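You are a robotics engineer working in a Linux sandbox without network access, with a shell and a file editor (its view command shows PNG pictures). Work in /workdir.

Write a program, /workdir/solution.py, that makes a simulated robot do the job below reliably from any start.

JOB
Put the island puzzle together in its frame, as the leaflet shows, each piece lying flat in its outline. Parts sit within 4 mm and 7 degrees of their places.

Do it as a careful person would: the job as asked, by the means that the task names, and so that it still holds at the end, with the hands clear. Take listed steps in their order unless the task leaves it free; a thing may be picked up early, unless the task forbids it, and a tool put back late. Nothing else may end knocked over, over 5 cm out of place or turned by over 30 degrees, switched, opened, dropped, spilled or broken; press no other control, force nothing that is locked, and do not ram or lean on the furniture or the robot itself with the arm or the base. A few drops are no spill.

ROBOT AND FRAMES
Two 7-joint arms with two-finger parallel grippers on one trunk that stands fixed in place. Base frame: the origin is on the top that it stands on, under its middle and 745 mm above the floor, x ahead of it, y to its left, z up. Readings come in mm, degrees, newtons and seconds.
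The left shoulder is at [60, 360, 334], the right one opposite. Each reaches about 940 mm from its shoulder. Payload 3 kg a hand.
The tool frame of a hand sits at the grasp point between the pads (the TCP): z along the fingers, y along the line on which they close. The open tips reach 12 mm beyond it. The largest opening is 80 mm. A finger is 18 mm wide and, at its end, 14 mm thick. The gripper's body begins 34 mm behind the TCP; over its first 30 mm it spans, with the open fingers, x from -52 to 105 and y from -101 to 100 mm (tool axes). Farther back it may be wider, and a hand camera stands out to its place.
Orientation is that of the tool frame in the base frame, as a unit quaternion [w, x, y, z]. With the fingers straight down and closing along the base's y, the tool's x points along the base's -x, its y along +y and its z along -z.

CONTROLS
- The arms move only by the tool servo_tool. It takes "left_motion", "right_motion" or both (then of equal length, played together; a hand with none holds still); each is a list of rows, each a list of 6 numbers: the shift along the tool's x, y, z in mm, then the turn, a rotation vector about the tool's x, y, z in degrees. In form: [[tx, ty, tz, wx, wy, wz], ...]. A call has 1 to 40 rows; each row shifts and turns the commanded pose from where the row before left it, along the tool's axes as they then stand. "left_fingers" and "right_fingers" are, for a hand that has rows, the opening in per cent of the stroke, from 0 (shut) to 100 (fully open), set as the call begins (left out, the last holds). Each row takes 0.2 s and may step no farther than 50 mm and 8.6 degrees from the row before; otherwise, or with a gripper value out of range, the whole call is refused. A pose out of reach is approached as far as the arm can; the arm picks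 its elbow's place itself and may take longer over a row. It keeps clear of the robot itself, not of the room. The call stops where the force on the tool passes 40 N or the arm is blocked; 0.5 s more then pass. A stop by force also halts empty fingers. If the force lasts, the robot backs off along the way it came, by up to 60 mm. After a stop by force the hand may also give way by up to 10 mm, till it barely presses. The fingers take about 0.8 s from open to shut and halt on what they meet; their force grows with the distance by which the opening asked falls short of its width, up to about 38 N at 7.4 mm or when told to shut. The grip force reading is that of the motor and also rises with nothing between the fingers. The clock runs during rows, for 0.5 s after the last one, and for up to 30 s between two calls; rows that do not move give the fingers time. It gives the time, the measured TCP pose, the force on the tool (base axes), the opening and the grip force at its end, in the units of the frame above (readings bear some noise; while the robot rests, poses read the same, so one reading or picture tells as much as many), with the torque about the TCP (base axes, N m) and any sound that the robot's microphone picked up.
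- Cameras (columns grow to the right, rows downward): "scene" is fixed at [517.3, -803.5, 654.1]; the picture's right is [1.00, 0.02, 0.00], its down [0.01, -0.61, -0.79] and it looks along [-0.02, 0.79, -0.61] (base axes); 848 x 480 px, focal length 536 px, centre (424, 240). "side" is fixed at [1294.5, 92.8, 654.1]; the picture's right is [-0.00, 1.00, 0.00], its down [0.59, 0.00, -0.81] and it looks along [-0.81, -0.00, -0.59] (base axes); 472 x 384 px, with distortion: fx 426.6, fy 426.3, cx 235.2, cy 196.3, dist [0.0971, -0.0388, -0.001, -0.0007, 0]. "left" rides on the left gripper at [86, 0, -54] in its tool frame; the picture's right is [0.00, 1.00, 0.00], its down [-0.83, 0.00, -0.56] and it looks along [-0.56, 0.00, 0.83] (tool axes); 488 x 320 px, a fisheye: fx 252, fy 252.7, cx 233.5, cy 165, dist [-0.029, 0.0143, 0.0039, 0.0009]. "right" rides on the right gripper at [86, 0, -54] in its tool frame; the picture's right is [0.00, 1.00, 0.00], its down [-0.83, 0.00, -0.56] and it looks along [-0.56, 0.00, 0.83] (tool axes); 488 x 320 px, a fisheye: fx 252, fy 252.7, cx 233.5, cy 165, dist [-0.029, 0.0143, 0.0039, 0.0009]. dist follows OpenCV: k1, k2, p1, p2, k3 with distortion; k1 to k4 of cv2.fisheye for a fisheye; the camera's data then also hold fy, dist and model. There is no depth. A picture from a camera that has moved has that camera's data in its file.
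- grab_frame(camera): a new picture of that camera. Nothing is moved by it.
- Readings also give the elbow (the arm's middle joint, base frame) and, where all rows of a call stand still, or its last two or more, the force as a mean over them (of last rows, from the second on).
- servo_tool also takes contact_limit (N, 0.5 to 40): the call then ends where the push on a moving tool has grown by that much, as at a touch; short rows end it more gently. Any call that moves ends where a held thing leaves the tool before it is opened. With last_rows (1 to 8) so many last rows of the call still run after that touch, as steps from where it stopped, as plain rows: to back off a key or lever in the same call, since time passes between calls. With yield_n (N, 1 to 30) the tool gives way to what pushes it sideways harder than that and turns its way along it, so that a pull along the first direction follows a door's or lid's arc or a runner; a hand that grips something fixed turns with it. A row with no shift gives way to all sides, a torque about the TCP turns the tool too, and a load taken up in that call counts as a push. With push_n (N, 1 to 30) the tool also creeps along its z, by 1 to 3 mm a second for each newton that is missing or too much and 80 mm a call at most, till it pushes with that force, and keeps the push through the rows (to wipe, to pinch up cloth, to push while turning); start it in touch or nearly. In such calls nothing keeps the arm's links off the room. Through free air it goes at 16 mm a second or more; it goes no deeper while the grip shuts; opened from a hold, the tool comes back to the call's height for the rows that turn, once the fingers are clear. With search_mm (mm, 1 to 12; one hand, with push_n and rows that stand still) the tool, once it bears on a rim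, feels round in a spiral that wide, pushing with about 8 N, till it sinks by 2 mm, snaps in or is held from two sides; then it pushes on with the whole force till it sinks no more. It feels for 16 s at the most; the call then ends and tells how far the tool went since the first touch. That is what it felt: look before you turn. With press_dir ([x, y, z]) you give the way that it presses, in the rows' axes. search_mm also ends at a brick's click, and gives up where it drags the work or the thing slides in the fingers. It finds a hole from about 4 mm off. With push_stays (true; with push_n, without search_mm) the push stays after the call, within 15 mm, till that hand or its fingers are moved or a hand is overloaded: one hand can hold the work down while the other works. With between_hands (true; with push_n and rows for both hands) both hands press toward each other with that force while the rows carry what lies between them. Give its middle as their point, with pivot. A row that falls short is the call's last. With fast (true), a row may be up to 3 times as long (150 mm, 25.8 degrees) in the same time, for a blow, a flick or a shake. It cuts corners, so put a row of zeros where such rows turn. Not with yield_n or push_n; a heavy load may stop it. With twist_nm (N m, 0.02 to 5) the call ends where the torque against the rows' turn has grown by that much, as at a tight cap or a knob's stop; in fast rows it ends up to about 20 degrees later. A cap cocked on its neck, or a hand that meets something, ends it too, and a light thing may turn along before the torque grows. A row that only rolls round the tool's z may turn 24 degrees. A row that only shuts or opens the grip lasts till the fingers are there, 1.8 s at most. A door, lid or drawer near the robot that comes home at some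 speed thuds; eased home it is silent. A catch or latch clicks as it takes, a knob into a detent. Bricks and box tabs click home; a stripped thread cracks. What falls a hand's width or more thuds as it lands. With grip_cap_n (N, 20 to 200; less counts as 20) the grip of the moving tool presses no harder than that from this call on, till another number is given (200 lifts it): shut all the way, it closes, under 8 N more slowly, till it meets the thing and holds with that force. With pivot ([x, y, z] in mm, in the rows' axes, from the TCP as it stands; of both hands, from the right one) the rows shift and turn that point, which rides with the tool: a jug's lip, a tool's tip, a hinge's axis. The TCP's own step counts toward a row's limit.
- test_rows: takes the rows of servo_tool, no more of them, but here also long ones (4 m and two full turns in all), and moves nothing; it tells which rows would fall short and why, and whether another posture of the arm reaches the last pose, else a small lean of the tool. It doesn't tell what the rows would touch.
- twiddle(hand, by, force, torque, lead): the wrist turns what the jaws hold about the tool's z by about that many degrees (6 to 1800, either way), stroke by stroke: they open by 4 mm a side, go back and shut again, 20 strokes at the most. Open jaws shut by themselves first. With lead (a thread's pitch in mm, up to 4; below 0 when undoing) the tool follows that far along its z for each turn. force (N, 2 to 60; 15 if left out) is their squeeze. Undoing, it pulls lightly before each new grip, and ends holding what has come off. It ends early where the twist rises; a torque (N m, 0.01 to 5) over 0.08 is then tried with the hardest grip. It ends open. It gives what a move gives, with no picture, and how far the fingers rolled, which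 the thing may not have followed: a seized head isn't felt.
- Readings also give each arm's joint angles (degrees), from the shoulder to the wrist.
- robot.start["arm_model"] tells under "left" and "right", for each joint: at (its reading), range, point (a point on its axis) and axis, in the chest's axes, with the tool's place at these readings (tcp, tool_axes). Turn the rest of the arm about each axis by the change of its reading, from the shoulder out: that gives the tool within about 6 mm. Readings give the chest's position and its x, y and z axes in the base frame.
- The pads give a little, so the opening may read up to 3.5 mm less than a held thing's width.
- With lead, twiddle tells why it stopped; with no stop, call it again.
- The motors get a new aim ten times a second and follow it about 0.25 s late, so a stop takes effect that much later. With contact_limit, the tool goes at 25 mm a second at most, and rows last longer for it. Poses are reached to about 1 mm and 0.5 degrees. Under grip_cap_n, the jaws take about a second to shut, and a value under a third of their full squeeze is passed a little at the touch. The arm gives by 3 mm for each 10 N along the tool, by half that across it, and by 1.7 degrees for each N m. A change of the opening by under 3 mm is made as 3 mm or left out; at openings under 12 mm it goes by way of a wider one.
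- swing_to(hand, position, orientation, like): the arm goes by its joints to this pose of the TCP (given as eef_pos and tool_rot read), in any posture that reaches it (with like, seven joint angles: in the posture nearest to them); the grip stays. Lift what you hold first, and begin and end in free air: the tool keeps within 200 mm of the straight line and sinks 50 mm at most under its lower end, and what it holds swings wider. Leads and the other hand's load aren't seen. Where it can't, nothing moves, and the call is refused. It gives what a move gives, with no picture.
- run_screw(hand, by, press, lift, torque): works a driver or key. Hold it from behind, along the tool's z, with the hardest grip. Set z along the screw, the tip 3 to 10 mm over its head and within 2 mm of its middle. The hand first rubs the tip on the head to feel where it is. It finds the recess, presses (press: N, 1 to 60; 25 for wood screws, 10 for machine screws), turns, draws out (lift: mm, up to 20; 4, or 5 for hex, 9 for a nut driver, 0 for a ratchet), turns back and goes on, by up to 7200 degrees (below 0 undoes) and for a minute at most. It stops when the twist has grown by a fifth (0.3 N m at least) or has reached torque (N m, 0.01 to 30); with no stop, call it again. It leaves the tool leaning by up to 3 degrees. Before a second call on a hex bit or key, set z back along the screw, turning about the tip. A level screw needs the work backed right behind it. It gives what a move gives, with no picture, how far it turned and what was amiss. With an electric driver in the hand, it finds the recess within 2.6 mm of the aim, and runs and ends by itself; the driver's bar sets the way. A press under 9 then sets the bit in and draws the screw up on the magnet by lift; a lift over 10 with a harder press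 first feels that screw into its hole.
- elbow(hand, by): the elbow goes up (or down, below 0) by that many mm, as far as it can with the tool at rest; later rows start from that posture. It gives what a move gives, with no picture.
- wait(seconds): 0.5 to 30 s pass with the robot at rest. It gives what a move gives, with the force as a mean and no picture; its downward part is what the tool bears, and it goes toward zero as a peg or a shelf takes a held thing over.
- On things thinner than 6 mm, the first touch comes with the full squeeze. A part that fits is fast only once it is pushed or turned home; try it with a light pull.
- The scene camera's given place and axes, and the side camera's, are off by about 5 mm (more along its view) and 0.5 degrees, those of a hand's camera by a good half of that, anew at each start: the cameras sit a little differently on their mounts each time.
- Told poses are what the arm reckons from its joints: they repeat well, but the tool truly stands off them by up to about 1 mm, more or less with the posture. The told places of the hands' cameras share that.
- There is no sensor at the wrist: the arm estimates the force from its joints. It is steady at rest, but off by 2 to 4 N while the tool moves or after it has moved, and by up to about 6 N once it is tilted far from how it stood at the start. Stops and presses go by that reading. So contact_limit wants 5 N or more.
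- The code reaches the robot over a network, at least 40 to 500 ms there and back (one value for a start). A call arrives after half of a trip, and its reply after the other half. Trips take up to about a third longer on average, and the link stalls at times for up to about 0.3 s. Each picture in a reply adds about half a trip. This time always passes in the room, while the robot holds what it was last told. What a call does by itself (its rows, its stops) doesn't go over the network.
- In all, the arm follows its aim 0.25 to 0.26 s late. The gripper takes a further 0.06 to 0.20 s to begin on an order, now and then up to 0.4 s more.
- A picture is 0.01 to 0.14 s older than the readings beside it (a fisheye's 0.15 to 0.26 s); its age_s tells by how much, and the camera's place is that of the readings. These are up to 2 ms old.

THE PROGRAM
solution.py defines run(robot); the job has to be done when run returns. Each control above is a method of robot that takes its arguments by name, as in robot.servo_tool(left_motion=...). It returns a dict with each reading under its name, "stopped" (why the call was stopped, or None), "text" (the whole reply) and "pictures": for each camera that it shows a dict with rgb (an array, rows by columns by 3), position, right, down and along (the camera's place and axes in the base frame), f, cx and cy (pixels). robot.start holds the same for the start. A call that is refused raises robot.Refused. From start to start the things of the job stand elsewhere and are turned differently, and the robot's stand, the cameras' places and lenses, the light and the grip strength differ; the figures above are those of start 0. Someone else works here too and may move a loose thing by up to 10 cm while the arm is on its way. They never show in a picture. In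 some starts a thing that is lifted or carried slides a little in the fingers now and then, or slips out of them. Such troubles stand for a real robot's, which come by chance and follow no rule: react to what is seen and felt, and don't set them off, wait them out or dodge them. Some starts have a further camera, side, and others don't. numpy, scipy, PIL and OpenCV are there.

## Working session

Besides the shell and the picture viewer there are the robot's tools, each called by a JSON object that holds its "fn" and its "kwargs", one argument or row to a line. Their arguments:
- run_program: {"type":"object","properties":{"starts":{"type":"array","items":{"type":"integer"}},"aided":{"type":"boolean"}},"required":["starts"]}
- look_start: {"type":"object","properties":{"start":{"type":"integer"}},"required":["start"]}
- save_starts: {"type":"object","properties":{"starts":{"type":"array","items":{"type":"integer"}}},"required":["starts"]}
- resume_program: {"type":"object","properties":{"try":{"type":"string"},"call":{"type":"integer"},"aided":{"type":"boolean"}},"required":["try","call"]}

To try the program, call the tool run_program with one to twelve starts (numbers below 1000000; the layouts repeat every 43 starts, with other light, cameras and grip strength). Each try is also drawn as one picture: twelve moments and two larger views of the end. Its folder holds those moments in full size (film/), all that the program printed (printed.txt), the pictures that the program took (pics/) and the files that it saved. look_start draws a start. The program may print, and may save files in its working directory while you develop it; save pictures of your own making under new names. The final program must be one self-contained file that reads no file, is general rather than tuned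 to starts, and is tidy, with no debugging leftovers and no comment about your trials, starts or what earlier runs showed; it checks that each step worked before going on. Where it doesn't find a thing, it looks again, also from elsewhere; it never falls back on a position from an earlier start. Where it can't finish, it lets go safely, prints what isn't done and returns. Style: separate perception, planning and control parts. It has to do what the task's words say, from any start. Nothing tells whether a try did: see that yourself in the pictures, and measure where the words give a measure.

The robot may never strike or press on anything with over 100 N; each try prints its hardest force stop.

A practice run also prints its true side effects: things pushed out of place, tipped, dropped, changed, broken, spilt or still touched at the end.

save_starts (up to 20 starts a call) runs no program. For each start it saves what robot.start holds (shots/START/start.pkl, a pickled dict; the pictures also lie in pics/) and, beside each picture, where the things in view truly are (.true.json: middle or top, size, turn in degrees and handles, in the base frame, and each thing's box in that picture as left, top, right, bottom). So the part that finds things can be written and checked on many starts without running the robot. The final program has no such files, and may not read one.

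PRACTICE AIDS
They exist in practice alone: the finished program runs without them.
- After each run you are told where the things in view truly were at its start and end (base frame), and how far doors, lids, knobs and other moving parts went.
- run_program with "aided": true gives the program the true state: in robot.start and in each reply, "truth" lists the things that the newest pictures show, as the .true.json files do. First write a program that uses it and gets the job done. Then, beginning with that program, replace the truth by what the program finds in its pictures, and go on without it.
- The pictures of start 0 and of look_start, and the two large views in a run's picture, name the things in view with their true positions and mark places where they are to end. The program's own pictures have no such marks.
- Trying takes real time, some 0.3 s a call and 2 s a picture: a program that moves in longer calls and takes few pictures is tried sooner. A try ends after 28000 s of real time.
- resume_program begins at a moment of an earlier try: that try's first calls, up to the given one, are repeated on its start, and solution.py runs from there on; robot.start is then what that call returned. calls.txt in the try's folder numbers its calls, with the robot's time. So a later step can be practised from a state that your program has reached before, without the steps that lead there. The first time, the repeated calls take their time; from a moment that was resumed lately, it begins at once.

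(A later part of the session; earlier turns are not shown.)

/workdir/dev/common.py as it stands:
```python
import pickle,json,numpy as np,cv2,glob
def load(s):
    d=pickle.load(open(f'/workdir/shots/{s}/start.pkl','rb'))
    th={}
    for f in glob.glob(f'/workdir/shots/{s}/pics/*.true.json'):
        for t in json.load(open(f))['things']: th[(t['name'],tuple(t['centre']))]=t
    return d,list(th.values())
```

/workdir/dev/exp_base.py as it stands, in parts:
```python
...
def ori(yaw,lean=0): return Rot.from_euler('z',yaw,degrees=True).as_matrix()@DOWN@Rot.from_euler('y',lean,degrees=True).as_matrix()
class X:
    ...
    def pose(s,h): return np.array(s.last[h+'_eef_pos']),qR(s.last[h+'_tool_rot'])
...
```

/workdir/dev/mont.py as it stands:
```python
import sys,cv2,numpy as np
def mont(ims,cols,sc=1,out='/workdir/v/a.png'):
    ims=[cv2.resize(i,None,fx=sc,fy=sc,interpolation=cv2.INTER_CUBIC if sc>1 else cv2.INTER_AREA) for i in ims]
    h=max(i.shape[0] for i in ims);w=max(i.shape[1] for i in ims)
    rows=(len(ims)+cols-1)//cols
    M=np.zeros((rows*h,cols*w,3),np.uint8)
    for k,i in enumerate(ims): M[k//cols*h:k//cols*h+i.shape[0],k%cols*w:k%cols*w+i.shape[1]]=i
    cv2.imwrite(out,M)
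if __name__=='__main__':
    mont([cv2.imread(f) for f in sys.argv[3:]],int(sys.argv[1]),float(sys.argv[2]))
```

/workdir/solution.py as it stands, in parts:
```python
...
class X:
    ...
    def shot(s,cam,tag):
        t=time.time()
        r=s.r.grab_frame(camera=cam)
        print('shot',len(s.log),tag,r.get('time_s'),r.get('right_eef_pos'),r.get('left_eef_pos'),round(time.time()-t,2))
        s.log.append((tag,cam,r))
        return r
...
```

View /workdir/v/a.png

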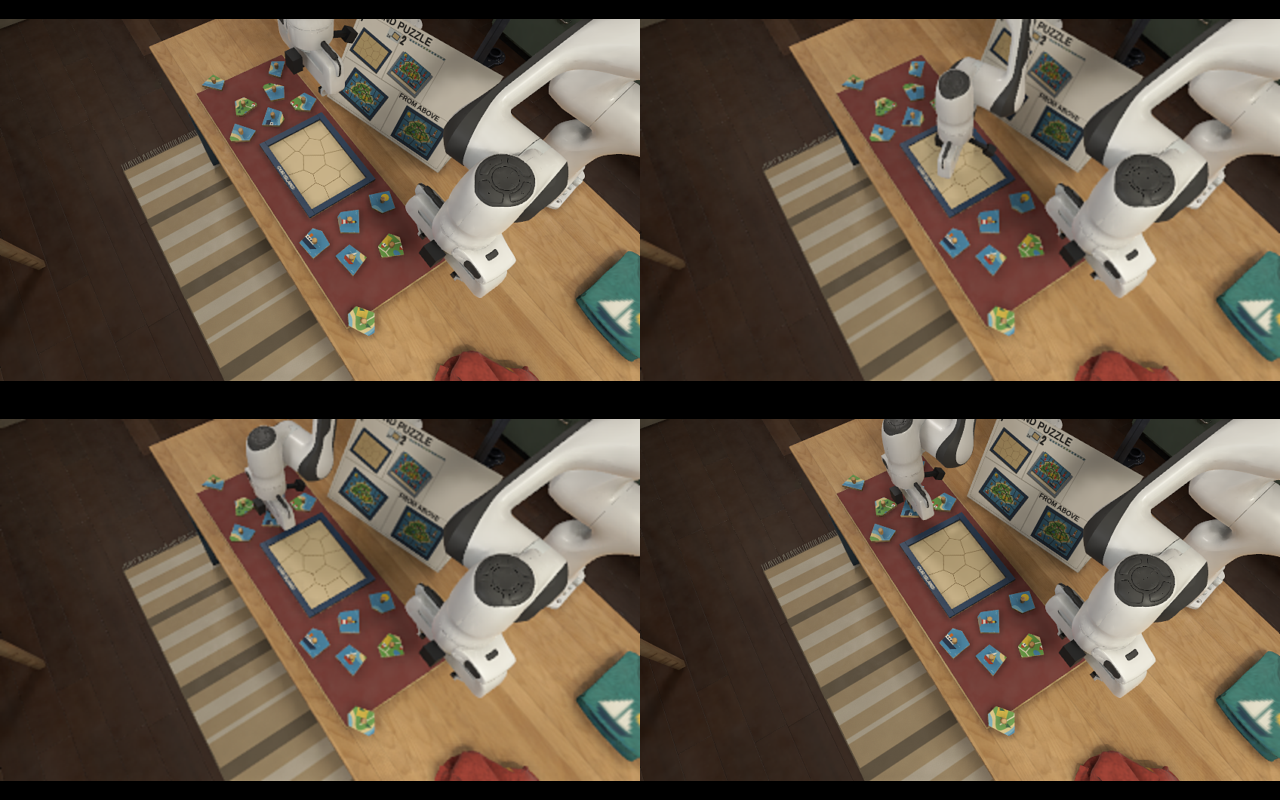

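```bash
cd /workdir; cat >> dev/exp_base.py <<'E'
    def cm(s,h,p,R,step=30,still=0,tag='',**kw):
        p0,R0=s.cmd[h]; p=np.array(p,float)
        rv=Rot.from_matrix(R0.T@R).as_rotvec(degrees=True)
        n=int(max(np.linalg.norm(p-p0)/step,np.linalg.norm(rv)/7))+1
        rows=[];Rc=R0
        for i in range(n):
            rows.append(list(Rc.T@(p-p0)/n)+list(rv/n)); Rc=Rc@Rot.from_rotvec(rv/n,degrees=True).as_matrix()
        rows+=[[0]*6]*still
        s.last=s.r.servo_tool(**{h+'_motion':[[float(x) for x in r] for r in rows]},**kw)
        s.cmd[h]=(p,R); s.rep(h,tag)
    def rep(s,h,tag=''):
        p,R=s.cmd[h];p1,R1=s.pose(h)
        print(tag,p.round(1),'err',(p1-p).round(2),Rot.from_matrix(R1@R.T).as_rotvec(degrees=True).round(2),s.last['stopped'] or '',s.last['time_s'],s.last[h+'_ft_force'],s.last[h+'_opening'])
E
cat dev/exp_base.py > solution.py; cat >> solution.py <<'E'
def run(robot):
    x=X(robot); h='right'
    x.cm(h,[540,-20,60],ori(0),tag='go')
    for i in range(2): x.last=robot.wait(seconds=.5); x.rep(h,'wait')
    for i in range(2): x.cm(h,[540,-20,60],ori(0),tag='still')
    for d in (.3,.6,.9,1.2,.9,.6,.3,0): x.cm(h,[540+d,-20,60],ori(0),tag='x')
    for d in (.3,.6,.9,1.2,.9,.6,.3,0): x.cm(h,[540,-20+d,60],ori(0),tag='y')
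    for d in (.3,.6,.9,1.2,.9,.6,.3,0): x.cm(h,[540,-20,60],ori(d),tag='yaw%.1f'%d)
    for z in (57,54,51,48,60): x.cm(h,[540,-20,z],ori(0),tag='z')
    for p,yaw in (([600,60,60],70),([480,-100,60],-50),([560,0,60],150)):
        x.cm(h,p,ori(yaw) if yaw<100 else ori(50),tag='go')
        if yaw>100: x.cm(h,p,ori(yaw),tag='go')
        x.last=robot.wait(seconds=.5); x.rep(h,'wait')
        x.last=robot.wait(seconds=2); x.rep(h,'wait')
        x.cm(h,p,ori(yaw),tag='still')
        x.cm(h,np.array(p)-[0,0,10],ori(yaw),step=3,tag='down')
        x.cm(h,np.array(p)-[0,0,20],ori(yaw),step=3,tag='down',contact_limit=6)
    x.cm(h,[560,0,20],ori(150),step=1.5,tag='touch',contact_limit=6,right_fingers=0); print(x.last['text'])
    x.last=robot.wait(seconds=.5); x.rep(h,'wait')
    x.cm(h,[560,0,20],ori(150),tag='still')
    x.cm(h,[560,0,30],ori(150),tag='up10',still=3)
E
```

```text
(no output)
```

{"fn": "run_program", "kwargs": {
  "starts": [3],
  "aided": true
}}

```text
start 3: the program ran to its end; ended at 74 s after 57 calls; force stops 0; side effects: none; picture: runs/004_start3/film.png
truly, at the start (base frame, mm): puzzle piece middle [459.0, 185.0, 23.0], turned 70.0 degrees; puzzle piece middle [651.0, -447.0, 23.0], turned -49.0 degrees; puzzle piece middle [459.0, -223.0, 23.0], turned 114.0 degrees; puzzle piece middle [566.0, 180.0, 23.0], turned 56.0 degrees; puzzle piece middle [677.0, -220.0, 23.0], turned 36.0 degrees; puzzle piece middle [620.0, -306.0, 23.0], turned 133.0 degrees; puzzle piece middle [515.0, 302.0, 23.0], turned -83.0 degrees; puzzle piece middle [681.0, 410.0, 22.0], turned 28.0 degrees; puzzle piece middle [458.0, -391.0, 23.0], turned 138.0 degrees; puzzle piece middle [615.0, 272.0, 23.0], turned 97.0 degrees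; puzzle piece middle [510.0, -311.0, 23.0], turned 162.0 degrees; puzzle piece middle [561.0, -221.0, 23.0], turned 46.0 degrees; puzzle piece middle [671.0, 181.0, 23.0], turned 98.0 degrees; puzzle frame middle [540.0, -20.0, 15.0], turned 90.0 degrees; red work board middle [565.0, -20.0, 5.0], turned 90.0 degrees; red t-shirt middle [540.0, 686.0, 28.0], its own corners (two of the hem, then the upper outer ends) [[603.0, 668.0, 2.0], [574.0, 755.0, 2.0], [544.0, 782.0, 1.0], [584.0, 604.0, 1.0]], the middle of its top edge [440.0, 707.0, 2.0], 20% lying open
truly, at the end (base frame, mm): puzzle piece middle [459.0, 185.0, 23.0], turned 70.0 degrees; puzzle piece middle [651.0, -447.0, 23.0], turned -50.0 degrees; puzzle piece middle [459.0, -223.0, 23.0], turned 114.0 degrees; puzzle piece middle [566.0, 180.0, 23.0], turned 56.0 degrees; puzzle piece middle [677.0, -220.0, 23.0], turned 36.0 degrees; puzzle piece middle [620.0, -306.0, 23.0], turned 133.0 degrees; puzzle piece middle [515.0, 302.0, 23.0], turned -83.0 degrees; puzzle piece middle [681.0, 410.0, 22.0], turned 28.0 degrees; puzzle piece middle [458.0, -391.0, 23.0], turned 138.0 degrees; puzzle piece middle [615.0, 272.0, 23.0], turned 97.0 degrees; puzzle piece middle [510.0, -311.0, 23.0], turned 162.0 degrees; puzzle piece middle [561.0, -221.0, 23.0], turned 46.0 degrees; puzzle piece middle [671.0, 181.0, 23.0], turned 98.0 degrees; puzzle frame middle [540.0, -20.0, 15.0], turned 90.0 degrees; red work board middle [565.0, -20.0, 5.0], turned 90.0 degrees; island puzzle leaflet middle [228.0, -36.0, 133.0], turned 106.0 degrees
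0.3] [ 0.15  0.06 -0.16]  46.1 [-1.5, -0.9, 3.0] 80.0
wait [ 480. -100.   60.] err [ 0.2  0.1 -0.3] [ 0.15  0.06 -0.16]  48.8 [-1.7, -0.9, 3.0] 80.0
still [ 480. -100.   60.] err [ 0.2  0.1 -0.3] [ 0.15  0.06 -0.16]  49.6 [-1.6, -1.0, 3.2] 80.0
down [ 480. -100.   50.] err [0.6 0.4 0. ] [ 0.15  0.06 -0.16]  51.0 [-1.2, -1.2, 2.1] 80.0
down [ 480. -100.   40.] err [ 0.1 -0.2 -0.3] [ 0.15  0.06 -0.31]  52.5 [-1.6, 0.0, 2.0] 80.0
go [560.   0.  60.] err [ 0.5 -0.1 -0.7] [-0.21 -0.1   0.05]  56.1 [-1.4, 0.0, 0.8] 80.0
go [560.   0.  60.] err [-0.1  0.2 -1.4] [-0.14 -0.08  0.09]  59.7 [-1.0, 0.7, 1.2] 80.0
wait [560.   0.  60.] err [ 0.2  0.1 -1.2] [-0.14 -0.08 -0.27]  60.9 [-0.8, 1.1, 1.1] 80.0
wait [560.   0.  60.] err [ 0.2  0.1 -1.2] [-0.14 -0.08 -0.27]  63.5 [-0.6, 1.1, 1.2] 80.0
still [560.   0.  60.] err [ 0.2  0.1 -1.2] [-0.14 -0.08 -0.27]  64.3 [-0.9, 1.1, 1.2] 80.0
down [560.   0.  50.] err [ 0.4  0.1 -0.6] [-0.14 -0.08 -0.27]  65.8 [-0.7, 0.5, 1.6] 80.0
down [560.   0.  40.] err [ 0.5  0.2 -0.4] [-0.14 -0.08 -0.27]  67.2 [-0.9, -0.8, 1.7] 80.0
touch [560.   0.  20.] err [1.  0.1 6.1] [-0.14 -0.08 -0.27] stopped in row 12 (right hand): the force on the tool changed by as much as was asked; the commanded pose now lies on the row's line, as far along as the tool got 70.3 [-1.6, -1.4, 5.1] 0.0
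time_s: 70.3
left_eef_pos: [534.5, 407.1, 274.8]
left_tool_rot: [0.0, 0.0, 1.0, 0.0]
left_ft_force: [-0.2, 0.1, -0.1]
left_wrist_torque: [0.02, 0.0, 0.03]
left_opening: 80.0
left_gripper_force: 0.1
left_joint angles: [-8.2, -8.0, 2.5, 136.8, 0.4, 51.2, -6.0]
left_elbow: [98.0, 362.0, 657.8]
right_eef_pos: [561.0, 0.1, 26.1]
right_tool_rot: [0.001, 0.965, -0.261, 0.001]
right_ft_force: [-1.6, -1.4, 5.1]
right_wrist_torque: [0.17, 0.02, 0.02]
right_opening: 0.0
right_gripper_force: 23.7
right_joint angles: [6.7, 45.3, 29.1, 108.3, -36.4, 36.0, -90.9]
right_elbow: [329.0, -288.0, 505.0]
right joints allow a turn about the tool's z of: [270.0, -130.0]
chest position: [-0.0, 0.0, 333.9]
chest axes: [[1.0, 0.0, 0.0], [0.0, 1.0, 0.0], [0.0, 0.0, 1.0]]
stopped in row 12 (right hand): the force on the tool changed by as much as was asked; the commanded pose now lies on the row's line, as far along as the tool got
wait [560.   0.  20.] err [1.  0.  6.1] [-0.14 -0.08 -0.27]  71.4 [-4.0, -3.0, 10.5] 0.0
still [560.   0.  20.] err [1.  0.  6.1] [-0.14 -0.08 -0.27]  72.2 [-0.1, -0.1, 1.1] 0.0
up10 [560.   0.  30.] err [0.3 0.  5.3] [-0.14 -0.08 -0.27]  73.7 [-1.6, 0.1, 0.2] 0.0
```

```bash
cd /workdir; cat $(ls -d runs/* | tail -1)/printed.txt | grep -v "^left\|^chest"
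```

```text
go [540. -20.  60.] err [ 0.1 -0.5 -0.7] [ 0.    0.   -0.11]  2.4 [0.0, 0.3, 1.1] 80.0
wait [540. -20.  60.] err [ 0.3 -0.8 -0.2] [ 0.    0.   -0.11]  3.5 [-0.3, 0.3, 1.2] 80.0
wait [540. -20.  60.] err [ 0.2 -0.8 -0.3] [ 0.    0.   -0.11]  4.7 [-0.1, 0.4, 1.2] 80.0
still [540. -20.  60.] err [ 0.3 -0.8 -0.3] [ 0.    0.   -0.11]  5.5 [-0.1, 0.3, 1.3] 80.0
still [540. -20.  60.] err [ 0.3 -0.8 -0.3] [ 0.    0.   -0.11]  6.3 [0.0, 0.3, 1.4] 80.0
x [540.3 -20.   60. ] err [-0.1 -0.8 -0.3] [ 0.    0.   -0.11]  7.2 [-0.2, 0.5, 1.3] 80.0
x [540.6 -20.   60. ] err [-0.2  0.  -0.3] [ 0.    0.   -0.11]  8.0 [0.1, 0.0, 1.3] 80.0
x [540.9 -20.   60. ] err [-0.4 -0.1 -0.1] [ 0.    0.   -0.11]  8.8 [0.4, 0.1, 1.2] 80.0
x [541.2 -20.   60. ] err [-0.7 -0.1 -0.2] [ 0.    0.   -0.11]  9.6 [0.1, 0.2, 1.2] 80.0
x [540.9 -20.   60. ] err [-0.4 -0.1 -0.1] [ 0.    0.   -0.11]  10.5 [0.3, 0.1, 1.1] 80.0
x [540.6 -20.   60. ] err [-0.1 -0.1 -0.1] [ 0.    0.   -0.11]  11.3 [0.3, -0.1, 1.4] 80.0
x [540.3 -20.   60. ] err [ 0.2 -0.1 -0.1] [ 0.    0.   -0.11]  12.1 [0.1, 0.2, 1.3] 80.0
x [540. -20.  60.] err [ 0.5 -0.1 -0.1] [ 0.    0.   -0.11]  13.0 [0.3, 0.2, 1.2] 80.0
y [540.  -19.7  60. ] err [-0.3  0.3 -0.1] [ 0.    0.   -0.11]  13.8 [-0.1, 0.2, 0.8] 80.0
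y [540.  -19.4  60. ] err [-0.3 -0.1 -0.1] [ 0.    0.   -0.11]  14.6 [-0.2, 0.2, 0.6] 80.0
y [540.  -19.1  60. ] err [-0.3 -0.4 -0.1] [ 0.    0.   -0.11]  15.5 [-0.2, 0.1, 0.8] 80.0
y [540.  -18.8  60. ] err [ 0.3 -0.2 -0.3] [ 0.    0.   -0.11]  16.3 [-0.4, 0.7, 0.5] 80.0
y [540.  -19.1  60. ] err [ 0.3  0.1 -0.3] [ 0.    0.   -0.11]  17.1 [-0.3, 0.7, 0.4] 80.0
y [540.  -19.4  60. ] err [-0.3 -0.3 -0.2] [ 0.    0.   -0.11]  18.0 [0.0, 1.3, -0.2] 80.0
y [540.  -19.7  60. ] err [-0.3  0.  -0.3] [ 0.    0.   -0.11]  18.9 [0.2, 1.2, 0.1] 80.0
y [540. -20.  60.] err [-0.3  0.3 -0.3] [ 0.    0.   -0.11]  19.7 [0.2, 1.4, 0.0] 80.0
yaw0.3 [540. -20.  60.] err [-0.3  0.3 -0.3] [0.   0.   0.16]  20.5 [-0.1, 1.1, 0.0] 80.0
yaw0.6 [540. -20.  60.] err [-0.3  0.3 -0.3] [ 0.    0.   -0.14]  21.4 [-0.3, 1.4, 0.1] 80.0
yaw0.9 [540. -20.  60.] err [-0.3  0.3 -0.3] [0.   0.   0.13]  22.2 [-0.7, 0.7, 0.1] 80.0
yaw1.2 [540. -20.  60.] err [-0.3  0.3 -0.4] [ 0.    0.   -0.28]  23.0 [-0.7, 0.6, 0.2] 80.0
yaw0.9 [540. -20.  60.] err [-0.3  0.3 -0.4] [0.   0.   0.02]  23.8 [-0.9, 0.7, 0.0] 80.0
yaw0.6 [540. -20.  60.] err [-0.3  0.3 -0.4] [ 0.    0.   -0.26]  24.7 [-0.5, 0.6, 0.4] 80.0
yaw0.3 [540. -20.  60.] err [-0.3  0.3 -0.4] [0.   0.   0.04]  25.5 [-0.6, 0.4, 0.5] 80.0
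yaw0.0 [540. -20.  60.] err [-0.3  0.3 -0.5] [ 0.    0.   -0.11]  26.3 [-0.3, 0.5, 0.2] 80.0
z [540. -20.  57.] err [-0.2  0.4  0.4] [ 0.    0.   -0.11]  27.2 [0.0, 0.1, 0.5] 80.0
z [540. -20.  54.] err [-0.1  0.3  0.4] [ 0.    0.   -0.11]  28.0 [-0.3, -0.5, 0.5] 80.0
z [540. -20.  51.] err [ 0.2  0.5 -0.1] [ 0.   -0.11 -0.11]  28.8 [-0.6, -0.8, 0.2] 80.0
z [540. -20.  48.] err [0.1 0.5 0.1] [ 0.   -0.11 -0.11]  29.7 [-0.8, -1.2, 0.2] 80.0
z [540. -20.  60.] err [ 0.2 -0.3  0.3] [ 0.   -0.11 -0.11]  30.5 [-1.1, -0.6, 1.1] 80.0
go [600.  60.  60.] err [ 0.  -0.6 -0.6] [-0.03 -0.16  0.05]  33.3 [-0.1, 0.7, 1.1] 80.0
wait [600.  60.  60.] err [ 0.2 -0.5  0.4] [-0.03 -0.16  0.05]  34.5 [0.1, 1.2, 1.1] 80.0
wait [600.  60.  60.] err [ 0.2 -0.5  0.3] [-0.03 -0.16  0.05]  37.1 [0.0, 1.1, 1.1] 80.0
still [600.  60.  60.] err [ 0.2 -0.5  0.3] [-0.03 -0.16  0.05]  37.9 [0.1, 1.3, 1.2] 80.0
down [600.  60.  50.] err [ 0.2 -0.6  0.3] [0.   0.   0.05]  39.4 [0.7, 1.3, 0.6] 80.0
down [600.  60.  40.] err [ 0.2 -0.3  0. ] [-0.03 -0.16  0.05]  40.8 [-1.1, 0.0, 0.8] 80.0
go [ 480. -100.   60.] err [-0.1  0.4 -0.4] [ 0.15  0.06 -0.31]  45.0 [-1.9, -0.6, 3.3] 80.0
wait [ 480. -100.   60.] err [ 0.2  0.1 -0.3] [ 0.15  0.06 -0.16]  46.1 [-1.5, -0.9, 3.0] 80.0
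wait [ 480. -100.   60.] err [ 0.2  0.1 -0.3] [ 0.15  0.06 -0.16]  48.8 [-1.7, -0.9, 3.0] 80.0
still [ 480. -100.   60.] err [ 0.2  0.1 -0.3] [ 0.15  0.06 -0.16]  49.6 [-1.6, -1.0, 3.2] 80.0
down [ 480. -100.   50.] err [0.6 0.4 0. ] [ 0.15  0.06 -0.16]  51.0 [-1.2, -1.2, 2.1] 80.0
down [ 480. -100.   40.] err [ 0.1 -0.2 -0.3] [ 0.15  0.06 -0.31]  52.5 [-1.6, 0.0, 2.0] 80.0
go [560.   0.  60.] err [ 0.5 -0.1 -0.7] [-0.21 -0.1   0.05]  56.1 [-1.4, 0.0, 0.8] 80.0
go [560.   0.  60.] err [-0.1  0.2 -1.4] [-0.14 -0.08  0.09]  59.7 [-1.0, 0.7, 1.2] 80.0
wait [560.   0.  60.] err [ 0.2  0.1 -1.2] [-0.14 -0.08 -0.27]  60.9 [-0.8, 1.1, 1.1] 80.0
wait [560.   0.  60.] err [ 0.2  0.1 -1.2] [-0.14 -0.08 -0.27]  63.5 [-0.6, 1.1, 1.2] 80.0
still [560.   0.  60.] err [ 0.2  0.1 -1.2] [-0.14 -0.08 -0.27]  64.3 [-0.9, 1.1, 1.2] 80.0
down [560.   0.  50.] err [ 0.4  0.1 -0.6] [-0.14 -0.08 -0.27]  65.8 [-0.7, 0.5, 1.6] 80.0
down [560.   0.  40.] err [ 0.5  0.2 -0.4] [-0.14 -0.08 -0.27]  67.2 [-0.9, -0.8, 1.7] 80.0
touch [560.   0.  20.] err [1.  0.1 6.1] [-0.14 -0.08 -0.27] stopped in row 12 (right hand): the force on the tool changed by as much as was asked; the commanded pose now lies on the row's line, as far along as the tool got 70.3 [-1.6, -1.4, 5.1] 0.0
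time_s: 70.3
right_eef_pos: [561.0, 0.1, 26.1]
right_tool_rot: [0.001, 0.965, -0.261, 0.001]
right_ft_force: [-1.6, -1.4, 5.1]
right_wrist_torque: [0.17, 0.02, 0.02]
right_opening: 0.0
right_gripper_force: 23.7
right_joint angles: [6.7, 45.3, 29.1, 108.3, -36.4, 36.0, -90.9]
right_elbow: [329.0, -288.0, 505.0]
right joints allow a turn about the tool's z of: [270.0, -130.0]
stopped in row 12 (right hand): the force on the tool changed by as much as was asked; the commanded pose now lies on the row's line, as far along as the tool got
wait [560.   0.  20.] err [1.  0.  6.1] [-0.14 -0.08 -0.27]  71.4 [-4.0, -3.0, 10.5] 0.0
still [560.   0.  20.] err [1.  0.  6.1] [-0.14 -0.08 -0.27]  72.2 [-0.1, -0.1, 1.1] 0.0
up10 [560.   0.  30.] err [0.3 0.  5.3] [-0.14 -0.08 -0.27]  73.7 [-1.6, 0.1, 0.2] 0.0
```

```bash
cd /workdir
cat > dev/kin0.py <<'E'
def rz(a):
    a=np.asarray(a,float);c,s,o=np.cos(a),np.sin(a),np.zeros_like(a);return np.stack([c,-s,o,s,c,o,o,o,o+1],-1).reshape(a.shape+(3,3))
def ry(a):
    a=np.asarray(a,float);c,s,o=np.cos(a),np.sin(a),np.zeros_like(a);return np.stack([c,o,s,o,o+1,o,-s,o,c],-1).reshape(a.shape+(3,3))
A=np.array([82.5,0,316]);B=np.array([-82.5,0,384]);Cc=np.array([-88,0,207.]);SH=np.array([60,-360,334.])
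LIM=np.radians([[-164,164],[-99,99],[-164,164],[6,174],[-164,164],[-33,179],[-209,119]])
def fk(q,h='right'):
    q=np.radians(q);R3=rz(q[...,0])@ry(q[...,1])@rz(q[...,2]);R4=R3@ry(q[...,3]);R6=R4@rz(q[...,4])@ry(q[...,5])
    p,R=SH+R3@A+R4@B+R6@Cc,R6@rz(q[...,6])
    M=np.diag([1,1 if h=='right' else -1,1]);return p@M,M@R@M
def ik(p,R,h='right'):
    M=np.diag([1,1 if h=='right' else -1,1]);p=np.array(p)@M;R=M@R@M
    q7=np.radians(np.arange(-208,119,1.));R6=R@rz(-q7);W=p-SH-R6@Cc
    la,lb=np.linalg.norm(A),np.linalg.norm(B)
    out=[]
    with np.errstate(invalid='ignore'):
      q4=np.arctan2(A[0],A[2])-np.arctan2(B[0],B[2])+np.arccos(((W*W).sum(1)-la*la-lb*lb)/(2*la*lb))
      v=ry(-q4)@A+B;w=np.einsum('nji,nj->ni',R6,W)
      for s in(1,-1):
        q6=(-np.arctan2(w[:,0],w[:,2])+s*np.arccos(v[:,2]/np.hypot(w[:,0],w[:,2]))+np.pi)%(2*np.pi)-np.pi
        u=np.einsum('nij,nj->ni',ry(q6),w);q5=np.arctan2(u[:,1],-u[:,0])
        R3=R6@ry(-q6)@rz(-q5)@ry(-q4)
        for t in(1,-1):
            out.append(np.stack([np.arctan2(t*R3[:,1,2],t*R3[:,0,2]),t*np.arccos(R3[:,2,2]),np.arctan2(t*R3[:,2,1],-t*R3[:,2,0]),q4,q5,q6,q7],1))
    q=np.concatenate(out);return np.degrees(q[((q>LIM[:,0])&(q<LIM[:,1])).all(1)])
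E
cat dev/exp_base.py dev/kin0.py > dev/ek.py
cd dev; python3 -c "
from ek import *
np.set_printoptions(suppress=True,precision=1,linewidth=150)
print(fk(np.array([6.7, 45.3, 29.1, 108.3, -36.4, 36.0, -90.9]))[0],fk(np.array([-10.68, -16.52, -1.34, 138.81, -0.42, 57.68, -11.68]),'left')[0])
for z in (110,33):
  q=ik([205,-360,z],ori(180));q=q[(abs(q[:,2])<90)&(q[:,1]>0)];print(q[::8], abs(fk(q)[0]-[205,-360,z]).max())
"
```

```text
[560.7  -0.3  25.6] [496.2 453.3 318. ]Traceback (most recent call last):
  File "<string>", line 6, in <module>
    q=ik([205,-360,z],ori(180));q=q[(abs(q[:,2])<90)&(q[:,1]>0)];print(q[::8], abs(fk(q)[0]-[205,-360,z]).max())
                                                                               ~~~~~~~~~~~~~~~~~~~~~~~~~~~~~~^^
    return umr_maximum(a, axis, None, out, keepdims, initial, where)
ValueError: zero-size array to reduction operation maximum which has no identity
```

```bash
cd /workdir/dev; python3 -c "
from ek import *
np.set_printoptions(suppress=True,precision=1,linewidth=150)
for r,z in ((145,33),(160,33),(175,33),(175,110),(200,33),(200,110)):
 for lean in (0,-10):
  q=ik([60+r,-360,z],ori(180,lean));q=q[(q[:,1]>0)&(q[:,4]>0)];print(r,z,lean,len(q));q=q[np.argsort(q[:,1])];print(q[:12:4])
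"
```

```text
145 33 0 47
[[ 39.5  11.4 -15.  172.5 140.6   4.7  64. ]
 [ 37.1  11.5 -13.5 172.2 141.8   4.3  62. ]
 [ 44.6  11.5 -18.6 173.2 138.2   5.5  68. ]]
145 33 -10 76
[[-17.   19.1  32.6 165.8 135.2 -10.8  60. ]
 [-16.3  19.1  31.5 165.5 136.8 -10.7  58. ]
 [-18.4  19.1  34.9 166.6 132.1 -10.9  64. ]]
160 33 0 59
[[ 39.7  11.7 -14.8 171.5 134.1   4.2  71. ]
 [ 42.5  11.8 -16.9 171.9 132.9   4.6  73. ]
 [ 33.4  11.8 -10.3 170.7 137.2   3.1  66. ]]
160 33 -10 77
[[ -7.1  20.2  12.9 158.6 163.4 -12.2  22. ]
 [ -8.4  20.2  15.2 158.9 160.3 -12.2  26. ]
 [ -9.8  20.2  17.6 159.3 157.3 -12.3  30. ]]
175 33 0 70
[[ 38.1  12.  -13.4 170.5 127.9   3.5  77. ]
 [ 35.2  12.  -11.1 170.1 129.2   3.   75. ]
 [ 44.8  12.1 -18.7 171.3 125.4   4.7  81. ]]
175 33 -10 73
[[ -7.9  21.1  13.1 156.  163.7 -13.9  21. ]
 [ -9.5  21.2  15.7 156.3 160.5 -14.   25. ]
 [-11.1  21.2  18.2 156.7 157.4 -14.1  29. ]]
175 110 0 55
[[-121.2    6.8  128.3  165.9  163.4  -19.1   23. ]
 [-116.9    7.8  125.1  166.2  160.5  -19.4   27. ]
 [-113.3    8.8  122.8  166.5  157.6  -19.6   31. ]]
175 110 -10 30
[[-59.4   9.4  64.8 159.3 163.8 -27.6  21. ]
 [-63.4  10.8  69.9 159.6 160.7 -28.   25. ]
 [-66.5  12.4  74.  160.  157.5 -28.5  29. ]]
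200 33 0 86
[[ 33.8  12.4  -9.9 168.9 117.1   2.4  87. ]
 [ 30.   12.4  -6.7 168.4 118.5   1.6  85. ]
 [ 26.7  12.5  -3.9 168.  119.9   1.   83. ]]
200 33 -10 65
[[ -9.2  22.9  13.8 151.7 163.8 -16.7  20. ]
 [-11.1  23.   16.5 152.  160.5 -16.8  24. ]
 [-13.   23.1  19.3 152.4 157.2 -17.   28. ]]
200 110 0 55
[[-92.8   5.8  99.1 161.4 163.4 -20.3  22. ]
 [-92.1   6.9  99.5 161.7 160.3 -20.5  26. ]
 [-91.5   8.   99.9 162.1 157.2 -20.8  30. ]]
200 110 -10 23
[[-46.8  11.1  51.8 154.8 163.9 -29.3  20. ]
 [-52.   12.4  57.9 155.1 160.7 -29.7  24. ]
 [-56.2  13.9  63.1 155.5 157.5 -30.2  28. ]]
```

```bash
cd /workdir; cat dev/ek.py > solution.py; cat >> solution.py <<'E'
def run(robot):
    np.set_printoptions(suppress=True,precision=1,linewidth=150)
    x=X(robot)
    def sw(h,q):
        q=np.array(q,float);p,R=fk(q,h);k=Rot.from_matrix(R).as_quat();t=x.last['time_s']
        try: x.last=robot.swing_to(hand=h,position=p.tolist(),orientation=[k[3],*k[:3]],like=q.tolist())
        except robot.Refused as e: print('REFUSED',h,q,p,e);return False
        x.cmd[h]=(p,R);x.rep(h,'swing %.1f'%(x.last['time_s']-t));print('   want',q,'got',x.last[h+'_joint angles'],x.last['text'].split('\n')[-1][:200] if not x.last['text'].split('\n')[-1].startswith('chest') else '');return True
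    def cm(h,p,R,**k):
        x.cm(h,p,R,**k);print('   q',x.last[h+'_joint angles'],x.last['text'].split('\n')[-1][:200] if not x.last['text'].split('\n')[-1].startswith('chest') else '')
    def near(p,R,h,q0):
        q=ik(p,R,h);return q[np.argmin(((q-q0)**2).sum(1))]
    h='right'
    sw(h,near([520,-100,100],ori(0),h,[0,30,35,120,-35,30,30]))
    for i in range(2): cm(h,[520,-100,100],ori(0),still=10)
    cm(h,[520,-100,70],ori(0));cm(h,[520,-100,100],ori(0))
    sw(h,near([520,-100,100],ori(0),h,[30,30,0,120,0,30,30]))
    for y in (40,80,120,160,200,230,160,80,0,-40,-70,-85,0): cm(h,[520,-100,100],ori(y),tag=str(y))
    cm(h,[400,-300,100],ori(0));cm(h,[340,-360,100],ori(0));cm(h,[300,-360,100],ori(0));cm(h,[260,-360,100],ori(0))
    sw(h,[0,0,0,150,0,30,0])
    for r in (230,200,175,160,145):
        if sw(h,near([60+r,-360,70],ori(180),h,[10,12,0,165,150,0,40])): x.shot('scene',str(r))
    sw(h,[-20,-40,0,120,0,90,0])
    h='left'
    sw(h,near([800,250,200],ori(180,25),h,[0,60,0,50,0,60,-170]))
    cm(h,[860,250,90],ori(180,25));cm(h,[890,250,90],ori(180,25));cm(h,[910,250,90],ori(180,25));cm(h,[925,250,90],ori(180,25))
    sw(h,[20,0,0,90,0,90,0]);sw(h,[70,10,0,80,0,90,0])
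    for r in (200,175,160,142,130):
        if sw(h,near([60+r*.94,-360+r*.342,70],ori(200),h,[75,60,0,60,0,60,-100])): x.shot('scene',str(r))
    x.shot('side','')
    print('.'*2500)
E
```

```text
(no output)
```

{"fn": "run_program", "kwargs": {
  "starts": [8],
  "aided": true
}}

```text
start 8: the program ran to its end; ended at 74 s after 47 calls; force stops 0; side effects: none; picture: runs/005_start8/film.png
truly, at the start (base frame, mm): puzzle piece middle [597.0, 230.0, 23.0], turned 25.0 degrees; puzzle piece middle [333.0, -386.0, 23.0], turned -153.0 degrees; puzzle piece middle [308.0, -58.0, 23.0], turned 69.0 degrees; puzzle piece middle [669.0, 151.0, 23.0], turned 11.0 degrees; puzzle piece middle [700.0, -35.0, 23.0], turned 51.0 degrees; puzzle piece middle [194.0, -311.0, 14.0], turned 42.0 degrees; puzzle piece middle [691.0, 349.0, 23.0], turned -27.0 degrees; puzzle piece middle [868.0, 287.0, 21.0], turned -51.0 degrees; puzzle piece middle [189.0, -176.0, 23.0], turned 92.0 degrees; puzzle piece middle [813.0, 176.0, 23.0], turned -122.0 degrees; puzzle piece middle [282.0, -157.0, 23.0], turned 117.0 degrees; puzzle piece middle [382.0, -129.0, 23.0], turned 1.0 degrees; puzzle piece middle [744.0, 77.0, 23.0], turned 53.0 degrees; puzzle frame middle [509.0, 28.0, 15.0], turned 45.0 degrees; red work board middle [527.0, 10.0, 5.0], turned 45.0 degrees; island puzzle leaflet middle [337.0, 276.0, 133.0], turned 42.0 degrees
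truly, at the end (base frame, mm): puzzle piece middle [597.0, 230.0, 23.0], turned 25.0 degrees; puzzle piece middle [333.0, -386.0, 23.0], turned -153.0 degrees; puzzle piece middle [308.0, -58.0, 23.0], turned 69.0 degrees; puzzle piece middle [669.0, 151.0, 23.0], turned 11.0 degrees; puzzle piece middle [700.0, -35.0, 23.0], turned 51.0 degrees; puzzle piece middle [194.0, -311.0, 14.0], turned 42.0 degrees; puzzle piece middle [691.0, 349.0, 23.0], turned -27.0 degrees; puzzle piece middle [868.0, 287.0, 21.0], turned -51.0 degrees; puzzle piece middle [189.0, -176.0, 23.0], turned 92.0 degrees; puzzle piece middle [813.0, 176.0, 23.0], turned -122.0 degrees; puzzle piece middle [282.0, -157.0, 23.0], turned 117.0 degrees; puzzle piece middle [382.0, -129.0, 23.0], turned 1.0 degrees; puzzle piece middle [744.0, 77.0, 23.0], turned 53.0 degrees
................................................................................................................................................................................................................................................................................................................................................................................................................................................................................................................................................................................................................................................................................................................................................................................................................................................................................................................................................................................................................................................................................................................................................................................................................................................................................................................................................................................................................................................................................................................................................................................................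...................................................................................................................................................................................................................................................................................................................................................................................................................................................................................................................................................................................................................................................................................................................................................................................................................................................................................................................................................................................................
```

```bash
cd /workdir; cd $(ls -d runs/* | tail -1); head -n -1 printed.txt | sed 's/\[[-0-9., ]*\] 80.0$//'; python3 /workdir/dev/mont.py 3 .65 $(ls pics/*.png | grep -v 000_)
```

```text
swing 1.7 [ 520. -100.  100.] err [-0.3 -0.5 -0.4] [ 0.1 -0.  -0.1]  1.7 
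   want [ -3.9  23.3  31.6 130.8 -23.6  31.2  46. ] got [-3.8, 23.2, 31.4, 131.0, -23.4, 31.0, 45.9] 
 [ 520. -100.  100.] err [0.3 0.3 0.1] [0. 0. 0.]  4.4 
   q [-3.6, 23.3, 31.3, 130.8, -23.4, 31.2, 45.9] 
 [ 520. -100.  100.] err [0.3 0.3 0.1] [0. 0. 0.]  7.2 
   q [-3.6, 23.3, 31.3, 130.8, -23.4, 31.2, 45.9] 
 [ 520. -100.   70.] err [0.3 0.1 0. ] [0. 0. 0.]  8.1 
   q [-0.9, 27.4, 27.8, 129.9, -27.1, 28.2, 48.5] 
 [ 520. -100.  100.] err [-0.6 -0.4  0.1] [ 0.   0.  -0.1]  9.1 
   q [-3.3, 23.0, 30.9, 131.0, -23.0, 31.1, 45.7] 
swing 1.7 [ 520. -100.  100.] err [ 0.2 -0.3 -0. ] [-0.   0.2 -0.1]  10.8 
   want [ 30.5  19.6  -1.  131.7   0.7  28.7  29. ] got [30.2, 19.6, -0.8, 131.6, 0.7, 29.1, 29.0] 
40 [ 520. -100.  100.] err [0.1 0.1 0. ] [0.1 0.  0.2]  12.5 
   q [22.6, 19.7, 6.5, 131.6, -4.3, 28.9, -7.7] 
80 [ 520. -100.  100.] err [-0.2 -0.4 -0.1] [-0.2  0.   0. ]  14.2 
   q [15.2, 20.2, 13.4, 131.6, -9.7, 29.2, -43.7] 
120 [ 520. -100.  100.] err [-0.3  0.1  0.4] [-0.3 -0.2  0.2]  16.0 
   q [7.8, 20.9, 20.5, 131.5, -15.3, 29.6, -79.7] 
160 [ 520. -100.  100.] err [-0.2 -0.2  0.2] [-0.2 -0.1  0.1]  17.7 
   q [-0.1, 22.4, 27.9, 131.0, -20.8, 30.7, -116.0] 
200 [ 520. -100.  100.] err [-0.6 -0.5  0. ] [-0.1 -0.   0.3]  19.5 
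   q [-7.9, 24.4, 35.4, 130.7, -27.0, 32.0, -152.0] 
230 [ 520. -100.  100.] err [-0.1  0.5  0.4] [-0.  -0.3  0.2]  21.0 
   q [-12.2, 25.9, 39.6, 130.3, -31.1, 33.0, -179.0] 
160 [ 520. -100.  100.] err [0.2 0.3 0.3] [ 0.1 -0.2  0.2]  23.8 
   q [0.1, 22.3, 27.7, 131.1, -20.5, 30.3, -116.3] 
80 [ 520. -100.  100.] err [-0.4  0.1 -0.3] [-0.1  0.1  0.2]  26.7 
   q [14.7, 20.3, 14.0, 131.5, -10.0, 29.2, -43.5] 
0 [ 520. -100.  100.] err [-0.2  0.4  0.2] [-0.2 -0.1  0.1]  29.8 
   q [29.2, 19.6, 0.3, 131.7, -0.7, 28.8, 30.0] 
-40 [ 520. -100.  100.] err [ 0.3  0.  -0.1] [-0.1 -0.1  0. ]  31.5 
   q [36.2, 19.7, -6.3, 131.6, 4.3, 28.8, 66.5] 
-70 [ 520. -100.  100.] err [ 0.1 -0.2 -0.2] [-0.   0.2 -0.1]  33.0 
   q [41.5, 20.0, -11.4, 131.6, 8.0, 29.1, 93.8] 
-85 [ 520. -100.  100.] err [ 0.1 -0.4 -0.3] [ 0.1  0.1 -0.1]  34.2 
   q [44.2, 20.3, -13.9, 131.5, 9.9, 29.2, 107.6] 
0 [ 520. -100.  100.] err [-0.2  0.3 -0.2] [-0.1 -0.2  0.3]  37.3 
   q [28.4, 19.6, 1.0, 131.8, -1.1, 28.5, 30.0] 
 [ 400. -300.  100.] err [-1.1 -0.6 -0.3] [ 0.  -0.3  0.2]  39.5 
   q [15.7, -2.1, -6.0, 166.2, -0.9, 15.6, 10.4] 
 [ 340. -360.  100.] err [ 0.  -0.3  0. ] [-0.1 -0.3  0.2]  41.4 
   q [49.0, -18.4, -65.8, 173.8, -51.8, 21.5, 33.9] 
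 [ 300. -360.  100.] err [40.2 -0.2  0.1] [-0.1 -0.2  0.1]  42.1 
   q [49.0, -18.4, -65.7, 173.8, -51.6, 21.5, 33.8] 
 [ 260. -360.  100.] err [80.1 -0.2  0.1] [-0.1 -0.2  0.1]  42.9 
   q [49.0, -18.4, -65.7, 173.8, -51.6, 21.5, 33.8] 
swing 2.6 [ 493.9 -360.   151.7] err [ 0.3  0.2 -0.4] [ 0.1 -0.1  0.2]  45.5 
   want [  0.   0.   0. 150.   0.  30.   0.] got [7.8, 0.1, -7.8, 149.9, 0.3, 29.9, -0.4] 
swing 4.5 [ 290. -360.   70.] err [-0.5 -0.   0.4] [-0.2  0.1  0.3]  50.0 
   want [-15.8  11.5  21.2 155.1 163.5 -14.7  21. ] got [-19.9, 11.7, 27.1, 155.7, 158.4, -15.0, 27.3] 
shot 0 230 None None None 0.74
swing 1.0 [ 260. -360.   70.] err [-0.1  0.4 -0.3] [-0.1  0.  -0.2]  51.0 
   want [-17.7   8.5  24.  160.5 163.6 -12.3  22. ] got [-20.2, 8.6, 28.1, 160.9, 159.9, -12.3, 27.5] 
shot 1 200 None None None 0.54
swing 0.9 [ 235. -360.   70.] err [ 0.2  0.6 -0.2] [-0.2  0.  -0.1]  51.9 
   want [-21.4   6.   28.5 164.9 163.8 -10.3  23. ] got [-21.3, 6.0, 29.7, 165.0, 161.9, -10.2, 26.2] 
shot 2 175 None None None 0.52
swing 1.0 [ 220. -360.   70.] err [ 0.   0.2 -0.4] [-0.2 -0.  -0.2]  52.9 
   want [-26.3   4.5  34.2 167.5 163.7  -9.1  24. ] got [-22.9, 4.5, 31.1, 167.4, 163.8, -9.1, 24.3] 
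shot 3 160 None None None 0.52
REFUSED right [-36.    3.2  44.9 170.1 163.7  -8.   25. ] [ 205. -360.   70.] it found no way there; nothing moved
swing 4.7 [ 385.6 -478.5  588.5] err [-0.3 -0.1 -0.2] [ 0.  -0.1 -0.2]  57.6 
   want [-20. -40.   0. 120.   0.  90.   0.] got [-19.6, -40.1, -0.3, 120.1, -0.1, 89.9, 0.4] 
swing 4.6 [800. 250. 200.] err [ 0.  -0.  -0.1] [ 0.2 -0.1 -0.1]  62.2 
   want [   9.8   33.7   -1.5   99.    -7.4   22.8 -165. ] got [9.5, 33.7, -1.1, 99.0, -8.2, 22.7, -164.6] 
 [860. 250.  90.] err [ 0.  -0.4 -0.1] [ 0.1 -0.1 -0.1]  63.9 
   q [7.8, 55.1, 0.1, 78.5, -9.2, 21.7, -164.5] 
 [890. 250.  90.] err [-0.3  0.7 -0.1] [ 0.1 -0.1 -0.1]  65.0 
   q [6.9, 61.5, 1.1, 66.5, -8.9, 27.5, -165.8] 
 [910. 250.  90.] err [-0.1 -0.3  0.5] [-0.  -0.1  0. ]  65.7 
   q [6.6, 67.1, 1.7, 55.7, -8.6, 32.5, -166.8] 
 [925. 250.  90.] err [-0.4  0.3  0.9] [ 0.1 -0.1  0. ]  66.5 
   q [6.5, 73.2, 2.2, 44.4, -8.2, 37.7, -167.9] 
swing 4.7 [581.1 170.3 525.5] err [ 0.  -0.3  0. ] [-0.  -0.1 -0. ]  71.2 
   want [20.  0.  0. 90.  0. 90.  0.] got [22.1, 0.0, -2.1, 90.0, 0.0, 89.9, 0.0] 
swing 2.2 [ 268.  -211.4  506.4] err [-0.6 -0.3 -0.3] [-0.2 -0.   0.1]  73.4 
   want [70. 10.  0. 80.  0. 90.  0.] got [67.0, 9.9, 3.5, 80.3, -0.6, 89.7, 0.6] 
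REFUSED left [ 76.7  42.6  -3.1  96.1   3.2  41.4 -88. ] [ 248.  -291.6   70. ] it found no way there; nothing moved
REFUSED left [ 78.9  43.   -3.3  95.4   3.4  41.7 -86. ] [ 224.5 -300.1   70. ] it found no way there; nothing moved
REFUSED left [ 80.6  43.3  -3.7  94.9   3.8  41.9 -85. ] [ 210.4 -305.3   70. ] it found no way there; nothing moved
REFUSED left [ 81.3  43.6  -2.9  94.2   3.   42.2 -83. ] [ 193.5 -311.4   70. ] it found no way there; nothing moved
REFUSED left [ 82.3  43.9  -2.9  93.7   3.   42.5 -82. ] [ 182.2 -315.5   70. ] it found no way there; nothing moved
shot 4  None None None 0.46
```

View /workdir/v/a.png

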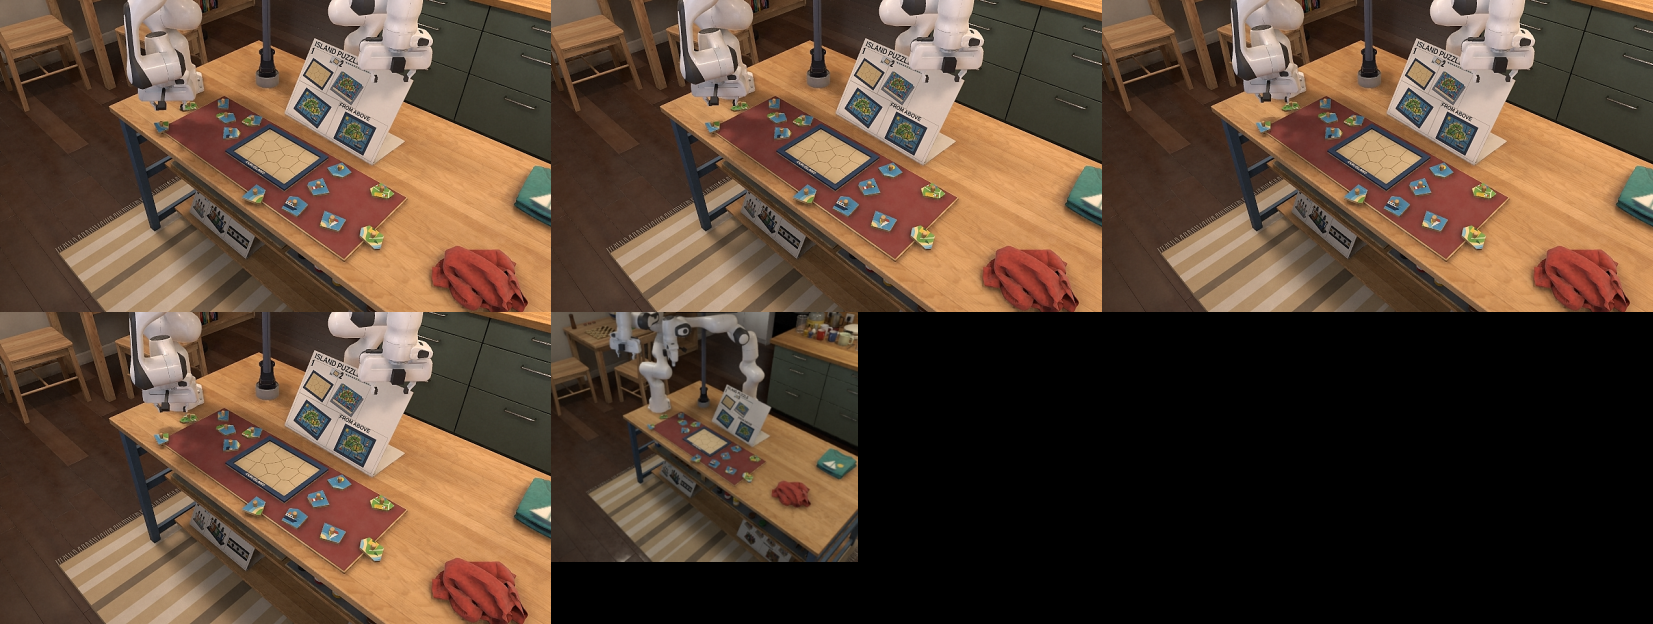

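```bash
cd /workdir/dev; cat > s5.py <<'E'
from common import *
from mont import mont
def pj(c,P):
    X=(np.array(P,float)-c['position'])@np.array([c['right'],c['down'],c['along']]).T;return X[...,:2]/X[...,2:]*c['f']+[c['cx'],c['cy']]
ims=[]
for s in (0,8,29,16,26,27):
    d,th=load(s);c=d['pictures']['scene'];im=cv2.resize(c['rgb'][...,::-1],None,fx=2,fy=2)
    L=[t for t in th if 'leaflet' in t['name']]
    for z in range(0,700,100): cv2.circle(im,tuple((pj(c,[0,0,z])*2).astype(int).tolist()),3,(0,255,0),-1)
    for p in ([100,0,0],[0,100,0]): cv2.circle(im,tuple((pj(c,p)*2).astype(int).tolist()),3,(0,0,255) if p[0] else (255,0,0),-1)
    if L:
        t=L[0];a=np.radians(t['yaw']);R=np.array([[np.cos(a),-np.sin(a),0],[np.sin(a),np.cos(a),0],[0,0,1]])
        P=np.array([[-210,-96,0],[210,-96,0],[210,40,265],[-210,40,265],[-210,-96,0],[-210,96,0],[210,96,0],[210,-96,0]])@R.T+[*t['centre'][:2],0]
        cv2.polylines(im,[(pj(c,P)*2).astype(np.int32)],False,(255,0,255))
    u=int(np.clip(pj(c,[150,100,0])[0]*2-450,0,1696-900));ims.append(im[:620,u:u+900])
mont(ims,2,.9)
E
python3 s5.py
```

```text
(no output)
```

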